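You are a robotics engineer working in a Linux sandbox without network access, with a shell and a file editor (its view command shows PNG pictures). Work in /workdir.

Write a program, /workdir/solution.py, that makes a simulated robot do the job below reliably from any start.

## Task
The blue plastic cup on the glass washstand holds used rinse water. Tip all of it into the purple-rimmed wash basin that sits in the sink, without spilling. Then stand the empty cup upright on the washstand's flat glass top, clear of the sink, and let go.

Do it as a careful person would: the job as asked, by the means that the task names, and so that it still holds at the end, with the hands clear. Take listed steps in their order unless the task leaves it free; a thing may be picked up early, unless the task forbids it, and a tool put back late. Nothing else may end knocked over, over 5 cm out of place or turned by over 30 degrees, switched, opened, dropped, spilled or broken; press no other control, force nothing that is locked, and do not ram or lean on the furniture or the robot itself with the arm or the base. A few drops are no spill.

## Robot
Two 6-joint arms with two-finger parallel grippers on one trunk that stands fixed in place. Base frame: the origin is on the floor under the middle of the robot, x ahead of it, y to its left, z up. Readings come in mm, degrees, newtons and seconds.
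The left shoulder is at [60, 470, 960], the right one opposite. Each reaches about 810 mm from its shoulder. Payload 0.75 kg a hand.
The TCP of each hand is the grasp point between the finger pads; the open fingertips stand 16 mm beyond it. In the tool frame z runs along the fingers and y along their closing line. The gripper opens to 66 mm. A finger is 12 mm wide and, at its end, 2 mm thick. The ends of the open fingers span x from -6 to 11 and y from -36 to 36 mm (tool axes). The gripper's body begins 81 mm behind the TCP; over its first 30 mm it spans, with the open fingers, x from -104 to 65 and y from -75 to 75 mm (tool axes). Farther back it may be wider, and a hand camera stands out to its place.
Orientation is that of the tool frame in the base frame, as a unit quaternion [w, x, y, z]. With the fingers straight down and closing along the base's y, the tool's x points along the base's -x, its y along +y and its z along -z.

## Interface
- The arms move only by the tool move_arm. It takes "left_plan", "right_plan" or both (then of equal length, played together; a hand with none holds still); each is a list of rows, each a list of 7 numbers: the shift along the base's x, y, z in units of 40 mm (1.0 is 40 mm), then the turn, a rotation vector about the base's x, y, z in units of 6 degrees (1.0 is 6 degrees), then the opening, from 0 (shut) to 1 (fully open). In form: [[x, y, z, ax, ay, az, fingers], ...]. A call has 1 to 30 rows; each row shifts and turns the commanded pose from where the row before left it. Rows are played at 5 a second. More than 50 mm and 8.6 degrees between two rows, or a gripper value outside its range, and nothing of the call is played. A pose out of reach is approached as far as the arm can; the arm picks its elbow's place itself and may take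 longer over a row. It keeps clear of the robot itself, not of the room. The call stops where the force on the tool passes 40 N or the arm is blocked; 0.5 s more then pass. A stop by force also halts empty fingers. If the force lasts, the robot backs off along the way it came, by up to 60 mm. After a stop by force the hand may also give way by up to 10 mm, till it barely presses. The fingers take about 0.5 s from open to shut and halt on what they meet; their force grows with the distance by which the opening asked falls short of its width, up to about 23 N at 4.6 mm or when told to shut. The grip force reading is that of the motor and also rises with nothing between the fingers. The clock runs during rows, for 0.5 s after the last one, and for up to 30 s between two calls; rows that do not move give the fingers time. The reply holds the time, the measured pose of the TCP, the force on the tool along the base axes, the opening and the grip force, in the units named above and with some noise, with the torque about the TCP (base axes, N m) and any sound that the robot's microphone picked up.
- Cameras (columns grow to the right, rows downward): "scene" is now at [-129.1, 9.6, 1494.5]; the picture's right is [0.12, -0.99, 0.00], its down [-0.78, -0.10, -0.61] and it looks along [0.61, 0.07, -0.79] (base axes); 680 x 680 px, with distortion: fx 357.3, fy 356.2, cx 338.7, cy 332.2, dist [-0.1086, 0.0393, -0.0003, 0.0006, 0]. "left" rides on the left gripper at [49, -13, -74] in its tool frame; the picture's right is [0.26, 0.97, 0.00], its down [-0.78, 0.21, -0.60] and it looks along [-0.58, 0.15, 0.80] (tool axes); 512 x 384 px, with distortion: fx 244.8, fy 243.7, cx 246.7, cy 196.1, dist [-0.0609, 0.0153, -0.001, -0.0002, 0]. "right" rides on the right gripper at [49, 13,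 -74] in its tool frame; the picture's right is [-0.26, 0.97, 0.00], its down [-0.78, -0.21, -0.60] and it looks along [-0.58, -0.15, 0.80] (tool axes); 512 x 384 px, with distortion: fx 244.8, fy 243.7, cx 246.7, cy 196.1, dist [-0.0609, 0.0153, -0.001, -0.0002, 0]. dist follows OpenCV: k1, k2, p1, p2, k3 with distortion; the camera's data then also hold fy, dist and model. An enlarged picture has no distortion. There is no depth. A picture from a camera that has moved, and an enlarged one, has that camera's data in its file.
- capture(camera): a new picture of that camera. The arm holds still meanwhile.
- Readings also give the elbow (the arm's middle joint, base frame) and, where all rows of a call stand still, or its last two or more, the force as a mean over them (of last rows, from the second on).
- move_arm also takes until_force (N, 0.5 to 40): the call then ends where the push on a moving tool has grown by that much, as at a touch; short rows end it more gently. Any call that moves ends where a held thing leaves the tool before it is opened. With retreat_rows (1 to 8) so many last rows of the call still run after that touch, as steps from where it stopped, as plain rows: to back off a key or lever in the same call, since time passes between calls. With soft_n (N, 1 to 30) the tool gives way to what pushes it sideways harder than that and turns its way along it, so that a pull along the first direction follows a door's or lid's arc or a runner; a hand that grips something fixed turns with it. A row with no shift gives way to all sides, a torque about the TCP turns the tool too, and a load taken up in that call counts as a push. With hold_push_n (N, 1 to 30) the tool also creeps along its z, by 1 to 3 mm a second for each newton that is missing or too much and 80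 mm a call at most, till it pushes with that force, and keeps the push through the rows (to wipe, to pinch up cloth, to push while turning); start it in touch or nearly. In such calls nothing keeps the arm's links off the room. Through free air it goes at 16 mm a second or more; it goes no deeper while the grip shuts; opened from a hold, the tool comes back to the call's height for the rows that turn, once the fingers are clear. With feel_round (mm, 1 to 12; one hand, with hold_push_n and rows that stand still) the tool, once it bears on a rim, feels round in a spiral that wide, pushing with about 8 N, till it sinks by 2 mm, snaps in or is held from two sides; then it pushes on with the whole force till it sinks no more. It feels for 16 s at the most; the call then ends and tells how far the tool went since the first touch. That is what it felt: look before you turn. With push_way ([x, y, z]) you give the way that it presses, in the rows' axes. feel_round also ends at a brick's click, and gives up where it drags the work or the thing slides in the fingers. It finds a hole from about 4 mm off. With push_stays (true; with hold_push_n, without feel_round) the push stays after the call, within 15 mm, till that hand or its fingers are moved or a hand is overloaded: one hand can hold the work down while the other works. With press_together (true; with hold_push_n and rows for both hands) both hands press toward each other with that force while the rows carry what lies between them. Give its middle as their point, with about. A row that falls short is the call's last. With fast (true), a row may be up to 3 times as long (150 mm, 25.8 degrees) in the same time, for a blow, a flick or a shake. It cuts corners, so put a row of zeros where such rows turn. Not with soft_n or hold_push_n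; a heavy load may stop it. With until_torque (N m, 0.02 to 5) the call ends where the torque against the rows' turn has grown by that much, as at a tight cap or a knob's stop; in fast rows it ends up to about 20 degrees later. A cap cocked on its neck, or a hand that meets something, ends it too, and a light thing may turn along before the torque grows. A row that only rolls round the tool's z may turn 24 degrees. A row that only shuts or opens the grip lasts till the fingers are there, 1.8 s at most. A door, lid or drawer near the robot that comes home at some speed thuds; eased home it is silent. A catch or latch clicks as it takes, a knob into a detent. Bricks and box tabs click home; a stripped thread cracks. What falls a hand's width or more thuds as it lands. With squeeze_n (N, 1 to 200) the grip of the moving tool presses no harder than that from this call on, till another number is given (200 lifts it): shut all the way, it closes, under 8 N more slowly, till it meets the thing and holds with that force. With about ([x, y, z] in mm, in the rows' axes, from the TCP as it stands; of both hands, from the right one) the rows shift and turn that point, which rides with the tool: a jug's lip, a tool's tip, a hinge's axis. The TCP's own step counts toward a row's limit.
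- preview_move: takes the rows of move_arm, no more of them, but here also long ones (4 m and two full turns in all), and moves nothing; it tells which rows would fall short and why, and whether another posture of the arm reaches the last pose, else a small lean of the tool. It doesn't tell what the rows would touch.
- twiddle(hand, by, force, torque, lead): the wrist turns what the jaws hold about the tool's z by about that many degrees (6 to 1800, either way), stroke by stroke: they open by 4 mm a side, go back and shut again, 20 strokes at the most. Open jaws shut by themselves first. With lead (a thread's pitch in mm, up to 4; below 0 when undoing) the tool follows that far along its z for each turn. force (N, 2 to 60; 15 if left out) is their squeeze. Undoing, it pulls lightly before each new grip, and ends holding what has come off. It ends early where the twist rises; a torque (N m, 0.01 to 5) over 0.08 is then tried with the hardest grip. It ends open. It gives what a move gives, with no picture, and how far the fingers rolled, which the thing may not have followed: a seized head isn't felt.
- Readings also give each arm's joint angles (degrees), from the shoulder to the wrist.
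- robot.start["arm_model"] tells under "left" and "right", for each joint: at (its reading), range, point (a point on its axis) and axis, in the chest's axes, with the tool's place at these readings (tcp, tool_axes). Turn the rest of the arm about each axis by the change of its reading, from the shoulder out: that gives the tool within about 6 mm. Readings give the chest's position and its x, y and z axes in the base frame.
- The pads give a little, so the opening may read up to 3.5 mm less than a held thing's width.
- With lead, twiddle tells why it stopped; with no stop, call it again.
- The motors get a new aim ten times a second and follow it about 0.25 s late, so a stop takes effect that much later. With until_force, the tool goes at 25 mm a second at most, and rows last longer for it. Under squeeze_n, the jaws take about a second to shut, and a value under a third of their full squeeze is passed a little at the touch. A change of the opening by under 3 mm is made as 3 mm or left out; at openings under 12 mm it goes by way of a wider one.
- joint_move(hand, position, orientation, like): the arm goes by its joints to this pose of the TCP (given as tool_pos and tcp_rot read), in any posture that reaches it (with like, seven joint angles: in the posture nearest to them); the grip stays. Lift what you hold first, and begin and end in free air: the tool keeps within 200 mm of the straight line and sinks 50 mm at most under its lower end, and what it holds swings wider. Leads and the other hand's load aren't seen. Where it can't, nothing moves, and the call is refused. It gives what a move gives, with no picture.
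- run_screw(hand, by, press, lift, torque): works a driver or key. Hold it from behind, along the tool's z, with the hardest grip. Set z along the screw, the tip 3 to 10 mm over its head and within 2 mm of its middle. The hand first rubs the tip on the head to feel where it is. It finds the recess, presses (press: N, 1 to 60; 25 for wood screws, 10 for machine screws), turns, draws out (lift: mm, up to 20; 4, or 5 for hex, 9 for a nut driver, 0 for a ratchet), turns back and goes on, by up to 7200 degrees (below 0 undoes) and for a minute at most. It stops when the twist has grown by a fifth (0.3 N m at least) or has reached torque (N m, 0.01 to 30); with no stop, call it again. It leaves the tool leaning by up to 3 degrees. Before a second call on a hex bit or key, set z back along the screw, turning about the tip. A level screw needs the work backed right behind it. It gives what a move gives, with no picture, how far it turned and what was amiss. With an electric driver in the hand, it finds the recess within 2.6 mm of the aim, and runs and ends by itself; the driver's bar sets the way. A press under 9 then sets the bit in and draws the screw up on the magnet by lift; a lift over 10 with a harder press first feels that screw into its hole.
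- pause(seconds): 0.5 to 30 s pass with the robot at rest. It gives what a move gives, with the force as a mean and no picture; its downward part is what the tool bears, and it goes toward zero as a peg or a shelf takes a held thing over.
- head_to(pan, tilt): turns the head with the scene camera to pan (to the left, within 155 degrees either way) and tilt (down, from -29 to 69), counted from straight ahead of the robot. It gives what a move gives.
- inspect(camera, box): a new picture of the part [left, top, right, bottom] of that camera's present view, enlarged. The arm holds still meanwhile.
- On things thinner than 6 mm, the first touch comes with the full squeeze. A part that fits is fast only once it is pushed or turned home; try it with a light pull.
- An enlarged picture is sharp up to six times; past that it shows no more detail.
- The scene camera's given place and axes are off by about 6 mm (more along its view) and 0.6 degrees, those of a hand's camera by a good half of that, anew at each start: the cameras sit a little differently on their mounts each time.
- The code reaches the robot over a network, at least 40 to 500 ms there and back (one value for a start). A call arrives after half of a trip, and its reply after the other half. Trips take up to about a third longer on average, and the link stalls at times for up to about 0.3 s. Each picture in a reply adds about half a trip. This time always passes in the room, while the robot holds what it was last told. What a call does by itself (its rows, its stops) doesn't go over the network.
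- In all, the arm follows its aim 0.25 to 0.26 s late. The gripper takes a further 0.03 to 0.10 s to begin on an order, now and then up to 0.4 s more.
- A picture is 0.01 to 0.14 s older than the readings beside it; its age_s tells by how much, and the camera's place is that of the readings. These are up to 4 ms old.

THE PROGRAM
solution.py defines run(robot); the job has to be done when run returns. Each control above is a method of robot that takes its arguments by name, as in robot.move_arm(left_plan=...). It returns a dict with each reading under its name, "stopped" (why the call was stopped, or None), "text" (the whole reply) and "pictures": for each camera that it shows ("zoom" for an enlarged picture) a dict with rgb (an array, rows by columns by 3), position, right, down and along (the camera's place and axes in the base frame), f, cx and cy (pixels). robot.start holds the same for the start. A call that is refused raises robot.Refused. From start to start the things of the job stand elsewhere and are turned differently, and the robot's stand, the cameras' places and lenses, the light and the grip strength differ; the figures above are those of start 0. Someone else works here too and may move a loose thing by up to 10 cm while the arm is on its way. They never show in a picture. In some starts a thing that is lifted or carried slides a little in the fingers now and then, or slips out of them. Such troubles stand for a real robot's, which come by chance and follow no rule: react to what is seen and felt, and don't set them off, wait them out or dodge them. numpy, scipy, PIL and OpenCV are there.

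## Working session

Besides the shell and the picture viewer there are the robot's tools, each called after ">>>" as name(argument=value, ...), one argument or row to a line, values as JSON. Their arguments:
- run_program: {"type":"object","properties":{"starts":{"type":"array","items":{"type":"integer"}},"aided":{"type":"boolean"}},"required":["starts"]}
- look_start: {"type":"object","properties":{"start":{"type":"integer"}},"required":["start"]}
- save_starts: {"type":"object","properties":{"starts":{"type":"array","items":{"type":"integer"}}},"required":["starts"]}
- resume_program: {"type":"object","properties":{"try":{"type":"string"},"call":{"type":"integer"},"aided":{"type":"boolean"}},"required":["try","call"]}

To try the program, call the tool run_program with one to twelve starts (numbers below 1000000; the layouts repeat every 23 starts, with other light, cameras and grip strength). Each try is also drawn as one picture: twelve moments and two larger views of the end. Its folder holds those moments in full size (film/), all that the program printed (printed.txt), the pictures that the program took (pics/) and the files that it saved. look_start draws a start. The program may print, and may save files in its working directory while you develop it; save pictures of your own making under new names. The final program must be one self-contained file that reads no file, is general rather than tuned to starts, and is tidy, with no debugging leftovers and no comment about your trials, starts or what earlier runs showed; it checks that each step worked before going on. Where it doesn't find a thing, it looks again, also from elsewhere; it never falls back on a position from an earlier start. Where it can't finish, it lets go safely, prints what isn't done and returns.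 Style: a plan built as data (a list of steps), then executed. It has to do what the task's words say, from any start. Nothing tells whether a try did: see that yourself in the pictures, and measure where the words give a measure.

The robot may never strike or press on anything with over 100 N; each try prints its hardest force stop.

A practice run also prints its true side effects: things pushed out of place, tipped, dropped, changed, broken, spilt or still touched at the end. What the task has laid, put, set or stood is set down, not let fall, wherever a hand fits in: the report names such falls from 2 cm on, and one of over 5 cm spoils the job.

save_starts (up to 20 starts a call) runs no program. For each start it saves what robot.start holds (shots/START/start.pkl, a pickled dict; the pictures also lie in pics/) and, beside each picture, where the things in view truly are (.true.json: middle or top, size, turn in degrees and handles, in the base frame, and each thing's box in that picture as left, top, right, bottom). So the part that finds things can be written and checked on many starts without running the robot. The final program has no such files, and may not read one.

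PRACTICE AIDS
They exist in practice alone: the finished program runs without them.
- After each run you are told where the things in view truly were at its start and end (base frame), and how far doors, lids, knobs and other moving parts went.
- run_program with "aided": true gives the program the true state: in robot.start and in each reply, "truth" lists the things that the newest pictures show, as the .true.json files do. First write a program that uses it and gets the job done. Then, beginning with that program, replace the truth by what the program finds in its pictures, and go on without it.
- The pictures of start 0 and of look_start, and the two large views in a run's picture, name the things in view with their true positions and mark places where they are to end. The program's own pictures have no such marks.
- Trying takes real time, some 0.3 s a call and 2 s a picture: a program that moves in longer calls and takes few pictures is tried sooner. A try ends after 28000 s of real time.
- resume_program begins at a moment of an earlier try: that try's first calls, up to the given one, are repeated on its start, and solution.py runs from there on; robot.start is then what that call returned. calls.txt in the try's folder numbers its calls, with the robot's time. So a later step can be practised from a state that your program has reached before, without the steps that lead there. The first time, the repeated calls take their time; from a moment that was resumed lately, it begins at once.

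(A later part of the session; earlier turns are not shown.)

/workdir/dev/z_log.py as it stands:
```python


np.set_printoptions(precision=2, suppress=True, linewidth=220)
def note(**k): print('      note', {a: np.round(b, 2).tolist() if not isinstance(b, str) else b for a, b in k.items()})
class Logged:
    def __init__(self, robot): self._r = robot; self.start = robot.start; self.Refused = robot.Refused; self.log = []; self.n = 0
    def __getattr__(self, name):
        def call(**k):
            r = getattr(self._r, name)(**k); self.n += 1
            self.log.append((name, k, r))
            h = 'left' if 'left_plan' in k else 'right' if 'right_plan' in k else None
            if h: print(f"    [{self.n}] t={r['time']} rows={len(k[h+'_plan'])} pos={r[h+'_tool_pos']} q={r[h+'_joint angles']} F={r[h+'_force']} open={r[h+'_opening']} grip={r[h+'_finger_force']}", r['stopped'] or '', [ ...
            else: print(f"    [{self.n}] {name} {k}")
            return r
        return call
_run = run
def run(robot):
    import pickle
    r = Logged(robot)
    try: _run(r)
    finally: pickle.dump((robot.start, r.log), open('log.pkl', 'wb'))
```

>>> run_program(
  starts=[1,7],
  aided=true,
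)

```text
start 1: the program ran to its end; ended at 107 s after 66 calls; force stops 0; side effects: none; picture: runs/008_start1/film.png
truly, at the start (base frame, mm): plastic cup middle [319.0, 312.0, 930.0], turned 41.0 degrees; purple-rimmed wash basin middle [486.0, 107.0, 846.0], turned -42.0 degrees; amber glass washstand middle [512.0, 113.0, 490.0], turned -45.0 degrees; wiping rag middle [507.0, 383.0, 896.0], its own corners [[447.0, 468.0, 881.0], [431.0, 391.0, 890.0], [551.0, 327.0, 887.0], [537.0, 367.0, 883.0]], 38% lying open; animal print curtain middle [590.0, 324.0, 1465.0], its own corners [[341.0, 540.0, 1137.0], [836.0, 89.0, 1131.0], [849.0, 62.0, 1800.0], [356.0, 554.0, 1800.0]], 5% lying open; mixer lever middle [711.0, 174.0, 998.0], turned to -0.0 degrees (shut 0.0, open 28.0); mixer collar middle [715.0, 184.0, 979.0], turned to 50.2 degrees (shut -60.0, open 60.0)
truly, at the end (base frame, mm): plastic cup middle [362.0, 341.0, 930.0], turned 48.0 degrees; purple-rimmed wash basin middle [486.0, 107.0, 846.0], turned -42.0 degrees; amber glass washstand middle [512.0, 113.0, 490.0], turned -45.0 degrees; wiping rag middle [507.0, 383.0, 896.0], its own corners [[447.0, 468.0, 881.0], [431.0, 391.0, 890.0], [551.0, 327.0, 887.0], [537.0, 367.0, 883.0]], 38% lying open; mixer lever middle [711.0, 174.0, 998.0], turned to -0.0 degrees (shut 0.0, open 28.0); mixer collar middle [715.0, 184.0, 979.0], turned to 50.2 degrees (shut -60.0, open 60.0)
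truly, parts that move: mixer lever turns from 0 (shut) to 28 (open) degrees: -0 at the start, -0 to -0 on the way, -0 at the end; mixer collar turns from -60 (shut) to 60 (open) degrees: 50.2 at the start, 50.2 to 50.2 on the way, 50.2 at the end; low wall tap lever turns from 0 (shut) to 80 (open) degrees: 0 at the start, 0 to 0 on the way, 0 at the end
 [24.54, -0.38, 18.14], 'axis': [-0.79, -0.0, -0.61]}
    [52] t=87.0 rows=9 pos=[358.7, 340.7, 941.9] q=[15.0, -21.5, 0.0, 153.3, 104.8, 14.4, -118.6] F=[0.5, -1.2, 3.9] open=59.4 grip=29.5  
    [53] capture {'camera': 'left'}
      note {'seen': 0.5, 'agreed': 0.92, 'likeness': 0.69, 'foot': [24.5, -0.57, 17.56], 'axis': [-0.79, 0.0, -0.61]}
    [54] t=89.4 rows=8 pos=[359.6, 343.2, 920.4] q=[13.2, -16.6, 0.0, 154.8, 119.3, 18.4, -135.7] F=[0.9, -2.6, 6.5] open=59.4 grip=29.2  
    [55] t=90.8 rows=4 pos=[359.6, 343.1, 916.9] q=[13.5, -15.9, 0.0, 155.1, 122.5, 18.7, -138.7] F=[0.8, -1.2, 5.8] open=59.4 grip=29.9  
      note {'above': 6.44, 'sunk': 3.5, 'unspent': 0.0}
    [56] t=92.1 rows=4 pos=[359.4, 342.4, 913.8] q=[13.4, -15.1, 0.0, 155.3, 124.3, 19.4, -140.9] F=[-0.5, -3.3, 6.0] open=59.4 grip=30.0  
      note {'above': 3.34, 'sunk': 3.1, 'unspent': 0.0}
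    [57] t=93.5 rows=4 pos=[359.9, 342.4, 912.2] q=[13.4, -14.6, 0.0, 155.4, 125.8, 19.7, -142.5] F=[1.6, -2.6, 7.1] open=59.4 grip=30.2  
      note {'above': 1.74, 'sunk': 1.6, 'unspent': 0.4}
    [58] t=94.9 rows=4 pos=[360.3, 342.2, 910.9] q=[13.4, -14.1, 0.0, 155.4, 127.1, 20.2, -143.9] F=[0.5, -2.9, 7.5] open=59.4 grip=29.9  
      note {'above': 0.44, 'sunk': 1.3, 'unspent': 1.1}
    [59] t=96.2 rows=4 pos=[361.5, 341.9, 911.0] q=[13.2, -13.8, 0.0, 155.6, 128.9, 20.9, -145.7] F=[1.8, -4.0, 9.8] open=59.4 grip=29.5  
      note {'above': 0.54, 'sunk': -0.1, 'unspent': 3.2}
    [60] capture {'camera': 'left'}
      note {'seen': 0.5, 'agreed': 0.98, 'likeness': 0.74, 'foot': [24.58, -0.49, 17.48], 'axis': [-0.79, 0.0, -0.61]}
    [61] t=99.0 rows=7 pos=[359.3, 342.4, 907.0] q=[13.2, -13.4, 0.0, 155.8, 128.8, 21.0, -145.7] F=[0.4, -0.3, 2.9] open=66.0 grip=0.1  
    [62] capture {'camera': 'left'}
      note {'seen': 0.61, 'agreed': 0.98, 'likeness': 0.82, 'foot': [20.89, -0.23, 16.88], 'axis': [-0.8, -0.0, -0.6]}
    [63] t=101.6 rows=9 pos=[340.2, 355.1, 917.7] q=[10.9, -21.0, 0.0, 158.1, 109.4, 18.6, -127.2] F=[13.9, -1.5, -3.4] open=66.0 grip=0.1  
    [64] t=103.5 rows=7 pos=[312.3, 373.0, 950.3] q=[3.5, -36.1, 0.0, 160.0, 74.4, 25.0, -94.3] F=[14.1, -3.8, -0.4] open=66.0 grip=0.1  
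    [65] t=106.7 rows=13 pos=[312.1, 373.6, 1027.8] q=[15.5, -32.0, 0.0, 129.1, 8.5, 59.6, -20.9] F=[-9.0, 4.1, -8.4] open=66.0 grip=0.0  
    [66] capture {'camera': 'scene'}
      note {'final': [360.63, 343.17, 880.0], 'spare': 32.71}
Done: the water is in the basin, and the empty cup stands on the glass.

start 7: the program ran to its end; ended at 102 s after 57 calls; force stops 0; side effects: none; picture: runs/008_start7/film.png
truly, at the start (base frame, mm): plastic cup middle [481.0, -4.0, 930.0], turned 98.0 degrees; purple-rimmed wash basin middle [420.0, -268.0, 846.0], turned -87.0 degrees; amber glass washstand middle [442.0, -283.0, 490.0], turned -90.0 degrees; mixer lever middle [626.0, -380.0, 998.0], turned to -0.0 degrees (shut 0.0, open 28.0); mixer collar middle [636.0, -375.0, 979.0], turned to 50.2 degrees (shut -60.0, open 60.0); wiping rag middle [629.0, -88.0, 896.0], its own corners [[647.0, 14.0, 881.0], [581.0, -29.0, 890.0], [620.0, -159.0, 887.0], [640.0, -121.0, 883.0]], 38% lying open
truly, at the end (base frame, mm): plastic cup middle [511.0, -3.0, 930.0], turned 98.0 degrees; purple-rimmed wash basin middle [420.0, -268.0, 846.0], turned -87.0 degrees; amber glass washstand middle [442.0, -283.0, 490.0], turned -90.0 degrees; wiping rag middle [629.0, -88.0, 896.0], its own corners [[647.0, 14.0, 881.0], [581.0, -29.0, 890.0], [620.0, -159.0, 887.0], [640.0, -121.0, 883.0]], 38% lying open; mixer lever middle [626.0, -380.0, 998.0], turned to -0.0 degrees (shut 0.0, open 28.0)
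truly, parts that move: mixer lever turns from 0 (shut) to 28 (open) degrees: -0 at the start, -0 to -0 on the way, -0 at the end; mixer collar turns from -60 (shut) to 60 (open) degrees: 50.2 at the start, 50.2 to 50.2 on the way, 50.2 at the end; low wall tap lever turns from 0 (shut) to 80 (open) degrees: 0 at the start, 0 to 0 on the way, 0 at the end
reed': 1.0, 'likeness': 0.63, 'foot': [23.77, 0.49, 15.18], 'axis': [-0.79, -0.01, -0.61]}
    [43] t=81.1 rows=11 pos=[509.1, -2.8, 936.2] q=[51.4, 34.9, 0.0, 77.7, -47.7, 23.9, 58.7] F=[-0.2, 2.1, 4.9] open=58.8 grip=26.6  
    [44] capture {'camera': 'right'}
      note {'seen': 0.49, 'agreed': 0.9, 'likeness': 0.77, 'foot': [23.89, 0.51, 14.83], 'axis': [-0.79, -0.01, -0.61]}
    [45] t=83.3 rows=7 pos=[508.7, -2.4, 916.4] q=[51.4, 36.5, 0.0, 79.1, -52.9, 21.5, 64.5] F=[1.2, 3.6, 3.8] open=58.8 grip=26.6  
    [46] t=84.7 rows=4 pos=[508.7, -2.8, 913.5] q=[51.4, 36.7, 0.0, 79.2, -53.2, 21.5, 64.8] F=[-2.6, -2.2, 5.9] open=58.8 grip=27.1  
      note {'above': 6.98, 'sunk': 2.9, 'unspent': 0.0}
    [47] t=86.2 rows=4 pos=[508.9, -2.5, 910.2] q=[51.3, 37.1, 0.0, 79.2, -53.9, 21.2, 65.6] F=[-4.3, -3.6, 4.5] open=58.8 grip=26.5  
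      note {'above': 3.68, 'sunk': 3.3, 'unspent': 0.0}
    [48] t=87.6 rows=4 pos=[509.4, -1.9, 908.7] q=[51.3, 37.3, 0.0, 79.2, -54.9, 21.0, 66.4] F=[-1.7, -0.1, 4.7] open=58.8 grip=27.0  
      note {'above': 2.18, 'sunk': 1.5, 'unspent': 0.5}
    [49] t=89.0 rows=4 pos=[509.2, -2.2, 907.2] q=[51.3, 37.4, 0.0, 79.5, -55.8, 20.7, 67.4] F=[-2.2, -1.6, 5.8] open=58.8 grip=26.2  
      note {'above': 0.68, 'sunk': 1.5, 'unspent': 1.0}
    [50] t=90.3 rows=4 pos=[509.5, -1.9, 907.3] q=[51.3, 37.4, 0.0, 79.5, -56.5, 20.6, 68.0] F=[-0.7, -0.4, 6.0] open=58.8 grip=26.7  
      note {'above': 0.78, 'sunk': -0.1, 'unspent': 3.1}
    [51] capture {'camera': 'right'}
      note {'seen': 0.5, 'agreed': 0.98, 'likeness': 0.69, 'foot': [23.67, 0.26, 15.56], 'axis': [-0.79, -0.0, -0.61]}
    [52] t=94.0 rows=7 pos=[509.3, -1.8, 907.3] q=[51.3, 37.4, 0.0, 79.5, -56.3, 20.6, 68.0] F=[-2.5, -3.8, -0.8] open=66.0 grip=0.0  
    [53] capture {'camera': 'right'}
      note {'seen': 0.59, 'agreed': 0.98, 'likeness': 0.73, 'foot': [24.12, 0.39, 15.34], 'axis': [-0.8, -0.0, -0.6]}
    [54] t=96.6 rows=9 pos=[490.0, -14.0, 904.7] q=[52.2, 34.0, 0.0, 85.4, -59.4, 20.7, 71.7] F=[12.3, 12.9, -7.0] open=66.0 grip=0.1  
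    [55] t=98.8 rows=8 pos=[463.9, -30.7, 953.0] q=[53.6, 24.6, 0.0, 92.4, -58.2, 22.3, 71.6] F=[10.5, 12.0, -5.4] open=66.0 grip=0.1  
    [56] t=101.5 rows=11 pos=[460.1, -27.6, 1041.0] q=[50.8, 33.6, 0.0, 48.1, -9.2, 73.6, 21.2] F=[-16.0, -18.4, -10.0] open=66.0 grip=0.0  
    [57] capture {'camera': 'scene'}
      note {'final': [508.89, 0.26, 880.0], 'spare': 28.15}
Done: the water is in the basin, and the empty cup stands on the glass.
```

View /workdir/runs/008_start1/film.png

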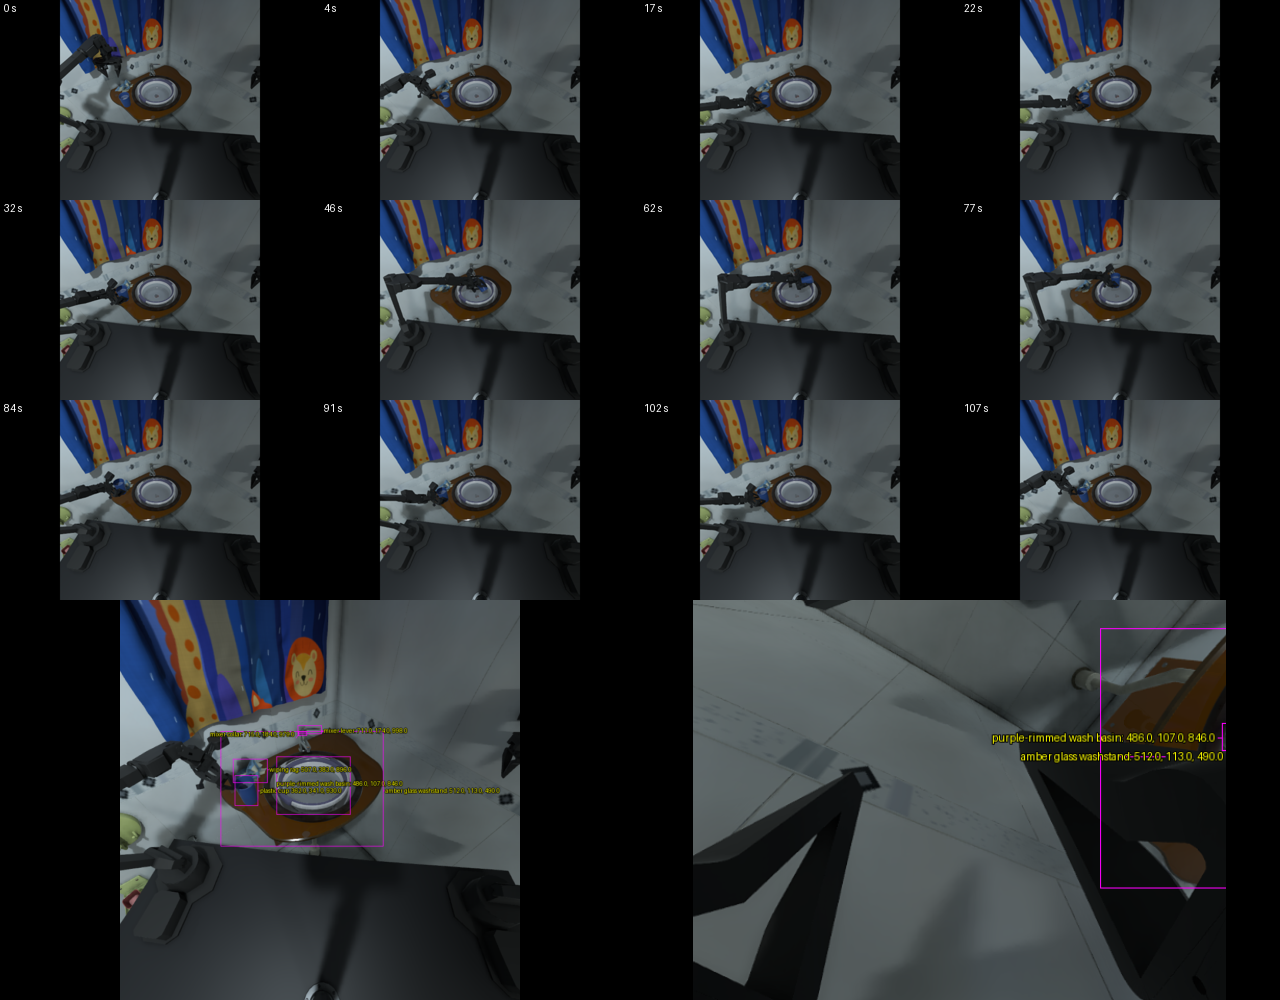

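```bash
cd /workdir; cut -c1-200 runs/008_start1/printed.txt | grep -v capture | head -75; echo; cut -c1-200 runs/008_start7/printed.txt | grep -v capture | head -30
```

```text
      note {'side': 'left', 'bend': -22, 'merit': 42.9, 'cup': [324.14, 316.22, 880.0], 'own': [-271.77, 28.01, 880.0]}
    [2] t=4.4 rows=16 pos=[282.1, 353.1, 1029.2] q=[20.4, -35.9, 0.0, 131.2, 10.5, 61.9, -23.8] F=[9.5, -4.6, 6.1] open=66.0 grip=0.0  
      note {'seen': 0.92, 'agreed': 0.96, 'likeness': 0.89, 'foot': [13.83, -4.4, 157.06], 'axis': [-0.41, -0.03, -0.91]}
      note {'shift': [-5.81, -3.3, 0.0]}
    [5] t=8.2 rows=11 pos=[276.3, 349.7, 955.9] q=[8.6, -44.3, 0.0, 161.9, 62.2, 29.4, -80.9] F=[-2.1, 0.7, 7.9] open=66.0 grip=0.1  
      note {'seen': 1.0, 'agreed': 0.82, 'likeness': 0.89, 'foot': [26.74, 0.16, 90.65], 'axis': [-0.8, -0.03, -0.61]}
    [7] t=10.9 rows=9 pos=[290.5, 336.1, 935.0] q=[16.2, -35.1, 0.0, 162.1, 78.1, 19.1, -95.6] F=[-7.0, 6.9, -0.2] open=66.0 grip=0.1  
      note {'seen': 1.0, 'agreed': 0.82, 'likeness': 0.87, 'foot': [20.67, -1.21, 62.61], 'axis': [-0.79, 0.0, -0.62]}
    [9] t=12.5 rows=4 pos=[289.8, 334.1, 936.1] q=[16.5, -35.1, 0.0, 162.1, 79.1, 19.3, -96.8] F=[4.5, 1.1, 1.6] open=66.0 grip=0.0  
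      note {'seen': 1.0, 'agreed': 0.81, 'likeness': 0.87, 'foot': [22.4, 1.18, 62.28], 'axis': [-0.79, 0.0, -0.61]}
    [11] t=14.2 rows=4 pos=[290.2, 334.5, 935.9] q=[16.6, -35.1, 0.0, 162.1, 79.2, 19.0, -96.2] F=[-2.0, 0.6, 1.4] open=66.0 grip=0.0  
      note {'seen': 1.0, 'agreed': 0.79, 'likeness': 0.88, 'foot': [22.19, 0.72, 62.32], 'axis': [-0.79, -0.0, -0.61]}
    [13] t=16.5 rows=8 pos=[300.0, 328.5, 923.1] q=[18.5, -28.9, 0.0, 161.4, 94.3, 17.0, -111.3] F=[-10.9, 6.8, -2.0] open=66.0 grip=0.0  
      note {'seen': 1.0, 'agreed': 0.79, 'likeness': 0.83, 'foot': [18.19, -1.35, 45.74], 'axis': [-0.77, 0.0, -0.63]}
    [15] t=18.1 rows=4 pos=[299.8, 326.2, 924.2] q=[19.2, -28.9, 0.0, 161.3, 95.4, 16.6, -112.4] F=[-2.1, 1.6, -0.5] open=66.0 grip=0.0  
      note {'seen': 0.99, 'agreed': 0.75, 'likeness': 0.83, 'foot': [19.95, 0.84, 45.3], 'axis': [-0.78, 0.01, -0.63]}
    [17] t=19.7 rows=4 pos=[300.6, 327.2, 924.3] q=[19.0, -28.9, 0.0, 161.3, 95.6, 16.6, -112.4] F=[-1.9, -2.8, -1.8] open=66.0 grip=0.1  
      note {'seen': 1.0, 'agreed': 0.78, 'likeness': 0.83, 'foot': [20.19, -0.64, 45.32], 'axis': [-0.78, 0.01, -0.63]}
    [19] t=22.2 rows=8 pos=[309.7, 318.9, 916.1] q=[20.2, -23.6, 0.0, 160.5, 112.8, 17.5, -128.8] F=[-11.1, 3.5, 0.3] open=66.0 grip=0.1  
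      note {'seen': 0.76, 'agreed': 0.89, 'likeness': 0.82, 'foot': [21.82, 0.02, 30.16], 'axis': [-0.79, -0.01, -0.62]}
    [21] t=24.5 rows=7 pos=[316.0, 311.7, 909.4] q=[22.1, -19.6, 0.0, 159.8, 125.4, 18.0, -140.8] F=[-11.5, 2.6, 1.6] open=66.0 grip=0.0  
      note {'seen': 0.66, 'agreed': 0.96, 'likeness': 0.83, 'foot': [22.43, 1.24, 18.06], 'axis': [-0.79, -0.0, -0.62]}
    [23] t=26.0 rows=4 pos=[317.7, 312.2, 910.2] q=[21.9, -19.6, 0.0, 159.7, 126.2, 18.1, -141.9] F=[-2.9, 1.4, 0.2] open=66.0 grip=0.0  
      note {'seen': 0.61, 'agreed': 0.96, 'likeness': 0.83, 'foot': [23.8, -0.38, 18.07], 'axis': [-0.79, 0.01, -0.61]}
    [25] t=28.9 rows=7 pos=[319.7, 313.1, 911.7] q=[21.4, -19.5, 0.0, 159.6, 126.7, 18.7, -142.8] F=[-0.3, -0.9, 2.2] open=59.7 grip=31.8  
      note {'seen': 0.5, 'agreed': 0.95, 'likeness': 0.78, 'foot': [24.57, -0.53, 17.67], 'axis': [-0.79, 0.0, -0.61]}
    [27] t=31.9 rows=11 pos=[319.9, 313.0, 973.7] q=[20.8, -32.2, 0.0, 152.1, 59.0, 18.6, -72.7] F=[-1.2, -4.9, -9.8] open=59.7 grip=31.5  
      note {'seen': 0.5, 'agreed': 0.92, 'likeness': 0.75, 'foot': [24.78, -0.41, 18.13], 'axis': [-0.79, -0.0, -0.61]}
      note {'pour': 22.0, 'way': -1, 'extra': 0, 'cross': 22.0, 'z': 979.0, 'basin': [492.69, 110.4, 895.0]}
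    [30] t=37.5 rows=23 pos=[492.9, 111.4, 974.7] q=[33.0, 17.1, 0.0, 98.8, 53.6, 23.9, -66.7] F=[-14.8, 9.6, -1.8] open=59.7 grip=31.3  
      note {'seen': 0.5, 'agreed': 0.88, 'likeness': 0.78, 'foot': [24.32, -0.44, 18.57], 'axis': [-0.78, 0.0, -0.62]}
    [32] t=42.2 rows=19 pos=[464.8, 77.7, 972.7] q=[37.4, 17.2, 0.0, 101.2, 66.5, 21.1, -49.6] F=[5.2, -1.1, 2.9] open=59.7 grip=30.8  
      note {'seen': 0.49, 'agreed': 0.9, 'likeness': 0.73, 'foot': [24.22, -0.77, 18.75], 'axis': [-0.78, 0.0, -0.62]}
      note {'cup': [0.28, 0.3, 0.91], 'miss': [-2.78, 0.66, -1.34]}
    [34] t=46.3 rows=17 pos=[442.5, 52.1, 974.1] q=[40.5, 17.4, 0.0, 102.4, 78.4, 20.6, -36.2] F=[-0.8, 2.7, 2.5] open=59.7 grip=30.7  
      note {'seen': 0.5, 'agreed': 0.92, 'likeness': 0.82, 'foot': [24.29, -0.68, 18.89], 'axis': [-0.78, 0.0, -0.62]}
      note {'cup': [0.45, 0.54, 0.71], 'miss': [0.6, -0.18, -0.86]}
    [36] t=50.5 rows=17 pos=[434.6, 29.7, 969.1] q=[42.3, 20.0, 0.0, 101.5, 91.1, 21.7, -24.0] F=[-10.4, 10.2, 1.2] open=59.7 grip=31.1  
      note {'seen': 0.5, 'agreed': 0.9, 'likeness': 0.8, 'foot': [24.57, -0.44, 18.22], 'axis': [-0.79, -0.0, -0.62]}
      note {'cup': [0.53, 0.74, 0.42], 'miss': [0.78, -0.47, 1.57]}
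    [38] t=55.5 rows=21 pos=[446.7, 11.0, 971.7] q=[42.8, 23.4, 0.0, 98.1, 102.0, 22.2, -3.7] F=[-8.8, 12.0, 3.0] open=59.4 grip=30.2  
      note {'seen': 0.49, 'agreed': 0.82, 'likeness': 0.81, 'foot': [24.61, -0.3, 18.47], 'axis': [-0.79, -0.01, -0.61]}
      note {'cup': [0.42, 0.91, 0.02], 'miss': [-0.74, 0.68, -1.11]}
    [40] t=61.6 rows=27 pos=[493.0, 11.7, 1000.4] q=[39.8, 26.1, 0.0, 89.7, 96.7, 22.2, 43.0] F=[-14.0, 10.1, 1.4] open=59.4 grip=29.7  
      note {'seen': 0.49, 'agreed': 0.92, 'likeness': 0.82, 'foot': [24.53, -0.46, 17.65], 'axis': [-0.79, -0.0, -0.61]}
      note {'cup': [-0.0, 0.91, -0.41], 'miss': [-1.0, -0.91, 1.3]}
    [42] pause {'seconds': 3}
      note {'seen': 0.49, 'agreed': 0.95, 'likeness': 0.82, 'foot': [24.52, -0.45, 17.68], 'axis': [-0.79, -0.0, -0.61]}
    [44] t=69.1 rows=14 pos=[446.5, 9.8, 957.9] q=[42.2, 25.2, 0.0, 97.0, 97.9, 24.2, 0.7] F=[14.4, -11.6, -6.5] open=59.4 grip=29.6  
    [45] t=73.2 rows=18 pos=[442.9, 51.7, 975.3] q=[39.4, 18.1, 0.0, 100.7, 74.9, 24.8, -33.9] F=[12.5, -10.4, -5.0] open=59.4 grip=30.1  
    [46] t=77.2 rows=17 pos=[490.7, 111.0, 968.1] q=[32.0, 18.1, 0.0, 98.8, 58.1, 26.5, -72.1] F=[-1.1, 0.6, 1.7] open=59.4 grip=30.6  
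      note {'seen': 0.49, 'agreed': 0.87, 'likeness': 0.76, 'foot': [24.25, -0.44, 18.73], 'axis': [-0.78, 0.0, -0.62]}
      note {'merit': 49.44, 'cross': 22.0, 'bend': -22, 'foot': [359.7, 342.63, 880.32], 'own': [-262.0, 78.0, 880.32], 'tried': 6}
    [49] t=79.3 rows=5 pos=[492.0, 111.1, 971.0] q=[32.1, 18.1, 0.0, 97.7, 54.5, 27.3, -68.3] F=[-1.9, -0.2, -9.6] open=59.4 grip=29.8  
    [50] t=84.4 rows=23 pos=[360.5, 340.4, 998.7] q=[13.9, -29.9, 0.0, 146.1, 53.7, 19.4, -66.9] F=[13.3, -7.5, -0.1] open=59.4 grip=29.9  
      note {'seen': 0.49, 'agreed': 0.9, 'likeness': 0.69, 'foot': [24.54, -0.38, 18.14], 'axis': [-0.79, -0.0, -0.61]}
    [52] t=87.0 rows=9 pos=[358.7, 340.7, 941.9] q=[15.0, -21.5, 0.0, 153.3, 104.8, 14.4, -118.6] F=[0.5, -1.2, 3.9] open=59.4 grip=29.5  
      note {'seen': 0.5, 'agreed': 0.92, 'likeness': 0.69, 'foot': [24.5, -0.57, 17.56], 'axis': [-0.79, 0.0, -0.61]}
    [54] t=89.4 rows=8 pos=[359.6, 343.2, 920.4] q=[13.2, -16.6, 0.0, 154.8, 119.3, 18.4, -135.7] F=[0.9, -2.6, 6.5] open=59.4 grip=29.2  
    [55] t=90.8 rows=4 pos=[359.6, 343.1, 916.9] q=[13.5, -15.9, 0.0, 155.1, 122.5, 18.7, -138.7] F=[0.8, -1.2, 5.8] open=59.4 grip=29.9  
      note {'above': 6.44, 'sunk': 3.5, 'unspent': 0.0}
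    [56] t=92.1 rows=4 pos=[359.4, 342.4, 913.8] q=[13.4, -15.1, 0.0, 155.3, 124.3, 19.4, -140.9] F=[-0.5, -3.3, 6.0] open=59.4 grip=30.0  
      note {'above': 3.34, 'sunk': 3.1, 'unspent': 0.0}
    [57] t=93.5 rows=4 pos=[359.9, 342.4, 912.2] q=[13.4, -14.6, 0.0, 155.4, 125.8, 19.7, -142.5] F=[1.6, -2.6, 7.1] open=59.4 grip=30.2  
      note {'above': 1.74, 'sunk': 1.6, 'unspent': 0.4}
    [58] t=94.9 rows=4 pos=[360.3, 342.2, 910.9] q=[13.4, -14.1, 0.0, 155.4, 127.1, 20.2, -143.9] F=[0.5, -2.9, 7.5] open=59.4 grip=29.9  
      note {'above': 0.44, 'sunk': 1.3, 'unspent': 1.1}
    [59] t=96.2 rows=4 pos=[361.5, 341.9, 911.0] q=[13.2, -13.8, 0.0, 155.6, 128.9, 20.9, -145.7] F=[1.8, -4.0, 9.8] open=59.4 grip=29.5  
      note {'above': 0.54, 'sunk': -0.1, 'unspent': 3.2}
      note {'seen': 0.5, 'agreed': 0.98, 'likeness': 0.74, 'foot': [24.58, -0.49, 17.48], 'axis': [-0.79, 0.0, -0.61]}
    [61] t=99.0 rows=7 pos=[359.3, 342.4, 907.0] q=[13.2, -13.4, 0.0, 155.8, 128.8, 21.0, -145.7] F=[0.4, -0.3, 2.9] open=66.0 grip=0.1  
      note {'seen': 0.61, 'agreed': 0.98, 'likeness': 0.82, 'foot': [20.89, -0.23, 16.88], 'axis': [-0.8, -0.0, -0.6]}
    [63] t=101.6 rows=9 pos=[340.2, 355.1, 917.7] q=[10.9, -21.0, 0.0, 158.1, 109.4, 18.6, -127.2] F=[13.9, -1.5, -3.4] open=66.0 grip=0.1  
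    [64] t=103.5 rows=7 pos=[312.3, 373.0, 950.3] q=[3.5, -36.1, 0.0, 160.0, 74.4, 25.0, -94.3] F=[14.1, -3.8, -0.4] open=66.0 grip=0.1  
    [65] t=106.7 rows=13 pos=[312.1, 373.6, 1027.8] q=[15.5, -32.0, 0.0, 129.1, 8.5, 59.6, -20.9] F=[-9.0, 4.1, -8.4] open=66.0 grip=0.0  

      note {'side': 'right', 'bend': -22, 'merit': 39.9, 'cup': [476.17, -5.24, 880.0], 'own': [-271.83, 66.09, 880.0]}
    [2] t=4.3 rows=15 pos=[427.9, -35.6, 1026.1] q=[52.6, 27.5, 0.0, 60.8, -8.9, 68.9, 22.6] F=[-11.8, -15.3, -5.1] open=66.0 grip=0.1  
      note {'seen': 1.0, 'agreed': 0.92, 'likeness': 0.84, 'foot': [4.46, 1.32, 158.95], 'axis': [-0.4, -0.0, -0.92]}
      note {'shift': [3.21, 3.68, 0.0]}
    [5] t=7.9 rows=11 pos=[431.9, -30.5, 946.3] q=[56.2, 21.9, 0.0, 97.2, -59.2, 22.1, 72.4] F=[2.8, 4.7, 3.5] open=66.0 grip=0.1  
      note {'seen': 1.0, 'agreed': 0.98, 'likeness': 0.83, 'foot': [20.93, -0.53, 83.44], 'axis': [-0.79, -0.01, -0.62]}
    [7] t=10.6 rows=8 pos=[447.6, -22.1, 940.2] q=[55.1, 25.0, 0.0, 94.0, -60.2, 20.9, 73.9] F=[-4.0, -4.5, 4.1] open=66.0 grip=0.1  
      note {'seen': 1.0, 'agreed': 0.96, 'likeness': 0.81, 'foot': [28.02, -0.38, 65.48], 'axis': [-0.79, 0.0, -0.61]}
    [9] t=13.0 rows=8 pos=[457.0, -17.2, 921.8] q=[54.3, 28.3, 0.0, 91.8, -59.5, 20.0, 72.4] F=[-8.9, -11.4, 3.0] open=66.0 grip=0.1  
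      note {'seen': 1.0, 'agreed': 0.88, 'likeness': 0.76, 'foot': [19.23, 0.37, 46.14], 'axis': [-0.78, -0.0, -0.62]}
    [11] t=15.2 rows=7 pos=[469.7, -7.9, 914.4] q=[54.0, 31.5, 0.0, 88.1, -60.2, 20.1, 73.3] F=[-8.7, -13.9, 3.5] open=66.0 grip=0.0  
      note {'seen': 0.78, 'agreed': 0.95, 'likeness': 0.76, 'foot': [23.19, -0.97, 29.27], 'axis': [-0.79, 0.0, -0.62]}
    [13] t=17.2 rows=6 pos=[478.9, -4.2, 906.1] q=[53.5, 33.8, 0.0, 85.7, -59.7, 20.1, 72.5] F=[-8.2, -9.9, 4.7] open=66.0 grip=0.0  
      note {'seen': 0.56, 'agreed': 0.93, 'likeness': 0.73, 'foot': [22.19, 0.76, 16.41], 'axis': [-0.79, 0.0, -0.62]}
    [15] t=19.8 rows=7 pos=[480.7, -3.5, 906.7] q=[53.2, 33.9, 0.0, 85.7, -61.1, 19.4, 73.8] F=[-0.8, -1.6, 3.3] open=59.0 grip=27.6  
      note {'seen': 0.5, 'agreed': 1.0, 'likeness': 0.74, 'foot': [23.4, 0.27, 15.38], 'axis': [-0.79, -0.0, -0.61]}
    [17] t=22.4 rows=9 pos=[479.2, -3.6, 958.6] q=[53.3, 29.6, 0.0, 81.4, -41.4, 25.9, 52.8] F=[1.4, 0.2, -10.6] open=59.0 grip=28.4  
      note {'seen': 0.49, 'agreed': 0.97, 'likeness': 0.76, 'foot': [23.52, 0.43, 15.02], 'axis': [-0.79, -0.0, -0.61]}
      note {'pour': 22.0, 'way': 1, 'extra': 0, 'cross': 21.0, 'z': 1029.0, 'basin': [423.08, -268.22, 895.0]}
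    [20] t=25.2 rows=9 pos=[481.1, -0.7, 1028.5] q=[53.4, 26.5, 0.0, 72.7, -29.9, 35.5, 39.5] F=[0.1, 0.5, -9.5] open=59.0 grip=27.4  
    [21] t=30.4 rows=23 pos=[425.8, -267.2, 1050.9] q=[18.8, -14.1, 0.0, 122.8, 48.0, 29.9, -59.4] F=[12.1, 7.2, -1.1] open=59.0 grip=27.5  
      note {'seen': 0.49, 'agreed': 0.95, 'likeness': 0.63, 'foot': [23.6, 0.5, 14.77], 'axis': [-0.79, -0.0, -0.61]}
    [23] t=34.8 rows=18 pos=[398.2, -230.7, 972.9] q=[26.3, -8.0, 0.0, 135.2, 93.8, 18.8, -78.8] F=[1.0, 0.6, 4.2] open=59.0 grip=27.8  
      note {'seen': 0.5, 'agreed': 0.88, 'likeness': 0.65, 'foot': [23.59, 0.55, 15.17], 'axis': [-0.79, -0.0, -0.61]}
      note {'cup': [0.2, -0.34, 0.92], 'miss': [1.49, 2.03, -3.87]}
    [25] t=39.0 rows=17 pos=[383.4, -199.7, 970.4] q=[30.1, -5.9, 0.0, 135.0, 102.7, 21.6, -62.6] F=[1.0, 0.0, 3.2] open=59.0 grip=28.2  
      note {'seen': 0.49, 'agreed': 0.92, 'likeness': 0.6, 'foot': [23.39, 0.5, 15.68], 'axis': [-0.79, -0.0, -0.62]}
      note {'cup': [0.36, -0.61, 0.71], 'miss': [1.64, 0.28, 0.87]}
    [27] t=43.2 rows=17 pos=[381.1, -176.2, 970.3] q=[32.9, -3.1, 0.0, 134.4, 115.5, 23.5, -49.9] F=[-7.6, -5.3, 1.9] open=59.0 grip=27.8  
      note {'seen': 0.5, 'agreed': 0.9, 'likeness': 0.74, 'foot': [23.42, 0.44, 15.8], 'axis': [-0.78, -0.0, -0.62]}
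```

```bash
cd /workdir; ls; wc -l src/*.py dev/z_log.py; cat src/a_head.py
```

```text
__pycache__
dev
out
pics
runs
shots
solution.py
src
start0
  101 src/a_head.py
  294 src/b_vision.py
  178 src/c_arm.py
   84 src/d_routes.py
  330 src/e_job.py
   21 dev/z_log.py
 1008 total
"""Empty the blue cup into the wash basin and stand it on the washstand's glass top.

The head camera finds the washstand, the basin and the cup. One hand takes the cup from the side,
low down where it is narrower than the jaws, steered by the hand's own camera. The wrist rolls to
pour, and the cup is set down by touch on the roomiest spot of the glass.
Lengths are in mm, angles in degrees.
"""
from collections import namedtuple
from functools import partial

import cv2
import numpy as np
from scipy.ndimage import map_coordinates
from scipy.spatial import cKDTree
from scipy.spatial.transform import Rotation

UP = np.array([0.0, 0.0, 1.0])

# The cup, a tapered tumbler.
CUP_HEIGHT, CUP_FOOT_RADIUS, CUP_RIM_RADIUS = 100.0, 28.5, 36.7

# The washstand, in its own frame: origin in the middle of the sink, y toward the back wall.
GLASS_HEIGHT = 880.0
GLASS_HALF = np.array([(55, -240), (120, -228), (172, -210), (228, -177), (274, -138), (291, -113),
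                       (300, -86), (312, 23), (336, 83), (348, 135), (348, 178), (343, 211),
                       (326, 252), (310, 266)], float)
GLASS_OUTLINE = np.vstack([GLASS_HALF, GLASS_HALF[::-1] * (-1, 1)]) + (8, -3)
SINK_RADIUS, SINK_HEIGHT = 212.0, 888.0
BACK_WALL, SIDE_WALL = 260.0, 365.0
CURTAIN_FRONT, CURTAIN_HEM = 190.0, 1120.0
TAP_POSTS = ((102.0, 205.0, 105.0, 1025.0), (66.0, 128.0, 42.0, 970.0))  # x, y, radius, top
CLUTTER_HEIGHT = 935.0

# The basin: its purple band, and the whole rim with the handles.
BAND_RADIUS, BAND_HEIGHT = 139.0, 895.0
BASIN_RADIUS, BASIN_HEIGHT = 162.0, 904.0

# The hand, in the tool frame. FINGER is the outline of the open finger on the +y side.
FULL_OPENING = 66.0
FINGER = np.array([(-20.4, 38.3, -40.0), (-1.2, 33.2, 16.0), (8.8, 33.7, 17.1), (19.9, 55.2, -36.0)])
HAND_BOXES = (((-28, 28), (-75, 75), (-125, -81)), ((35, 63), (-26, 26), (-95, -70)),
              ((-104, -50), (-28, 28), (-135, -81)), ((-45, 45), (-45, 45), (-230, -140)))

# The arms. Their six joints are counted from the shoulder out.
SHOULDERS = {"left": (60.0, 470.0, 960.0), "right": (60.0, -470.0, 960.0)}
UPPER_ARM, FOREARM, WRIST, ELBOW_BEND, FOREARM_RADIUS = 305.9, 300.0, 199.7, 11.25, 50.0
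JOINT_LOW, JOINT_HIGH = np.array([-170, -101, 25, -168, 9, -168]), np.array([170, 67, 174, 168, 123, 168])
JOINT_PLAY = np.array([0.1, 0.4, 0.3, 0.15, 0.3, 0.12])
FREE_SPEED, CARRY_SPEED, POUR_SPEED, CLOSE_SPEED = 110.0, 70.0, 50.0, 30.0

# The way the job is done. A bend is how far the hand points aside from the arm's upright plane;
# it keeps the wrist from standing straight, where the arm cannot follow.
GRIP_HEIGHT, GRIP_PITCH, GRIP_BENDS = 29.0, 38.0, (-22, 22, -35, 35, -50, 50)
LOOK_BACK, LOOK_HEIGHT, LOOK_PITCH = 55.0, 150.0, 65.0
APPROACH = (70.0, 44.0, 27.0, 13.0, 0.0)
CARRY_HEIGHTS = (70.0, 120.0, 170.0)
POUR_BEND, POUR_GAP, POUR_LEAD, POUR_ROLLS = 25.0, 28.0, 40.0, (0, 30, 55, 80, 110, 150)
AMPLE_CLEARANCE, LEAST_CLEARANCE = 22.0, 2.0
ATTEMPTS = 7

Cup = namedtuple("Cup", "foot axis")
Pose = namedtuple("Pose", "position axes")
Step = namedtuple("Step", "text action")


class Setback(Exception):
    """A step found that it did not work."""


# ---------------------------------------------------------------------------------- geometry

def unit(vectors):
    return vectors / np.maximum(np.linalg.norm(vectors, axis=-1, keepdims=True), 1e-9)


def turn(vector):
    """The rotation matrix of a rotation vector in degrees."""
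    return Rotation.from_rotvec(vector, degrees=True).as_matrix()


def angle_between(a, b):
    return np.degrees(np.arccos(np.clip((unit(a) * unit(b)).sum(-1), -1, 1)))


def heading(angle):
    """Level unit vectors at these angles from the x axis."""
    angle = np.radians(angle)
    return np.stack([np.cos(angle), np.sin(angle), np.zeros_like(angle)], -1)


def at_height(flat, height):
    return np.concatenate([flat[..., :2], np.full(flat.shape[:-1] + (1,), height)], -1)


def grid(*axes):
    return np.stack(np.meshgrid(*axes, indexing="ij"), -1)


def between(a, b, shares):
    return a + np.multiply.outer(shares, b - a)
```

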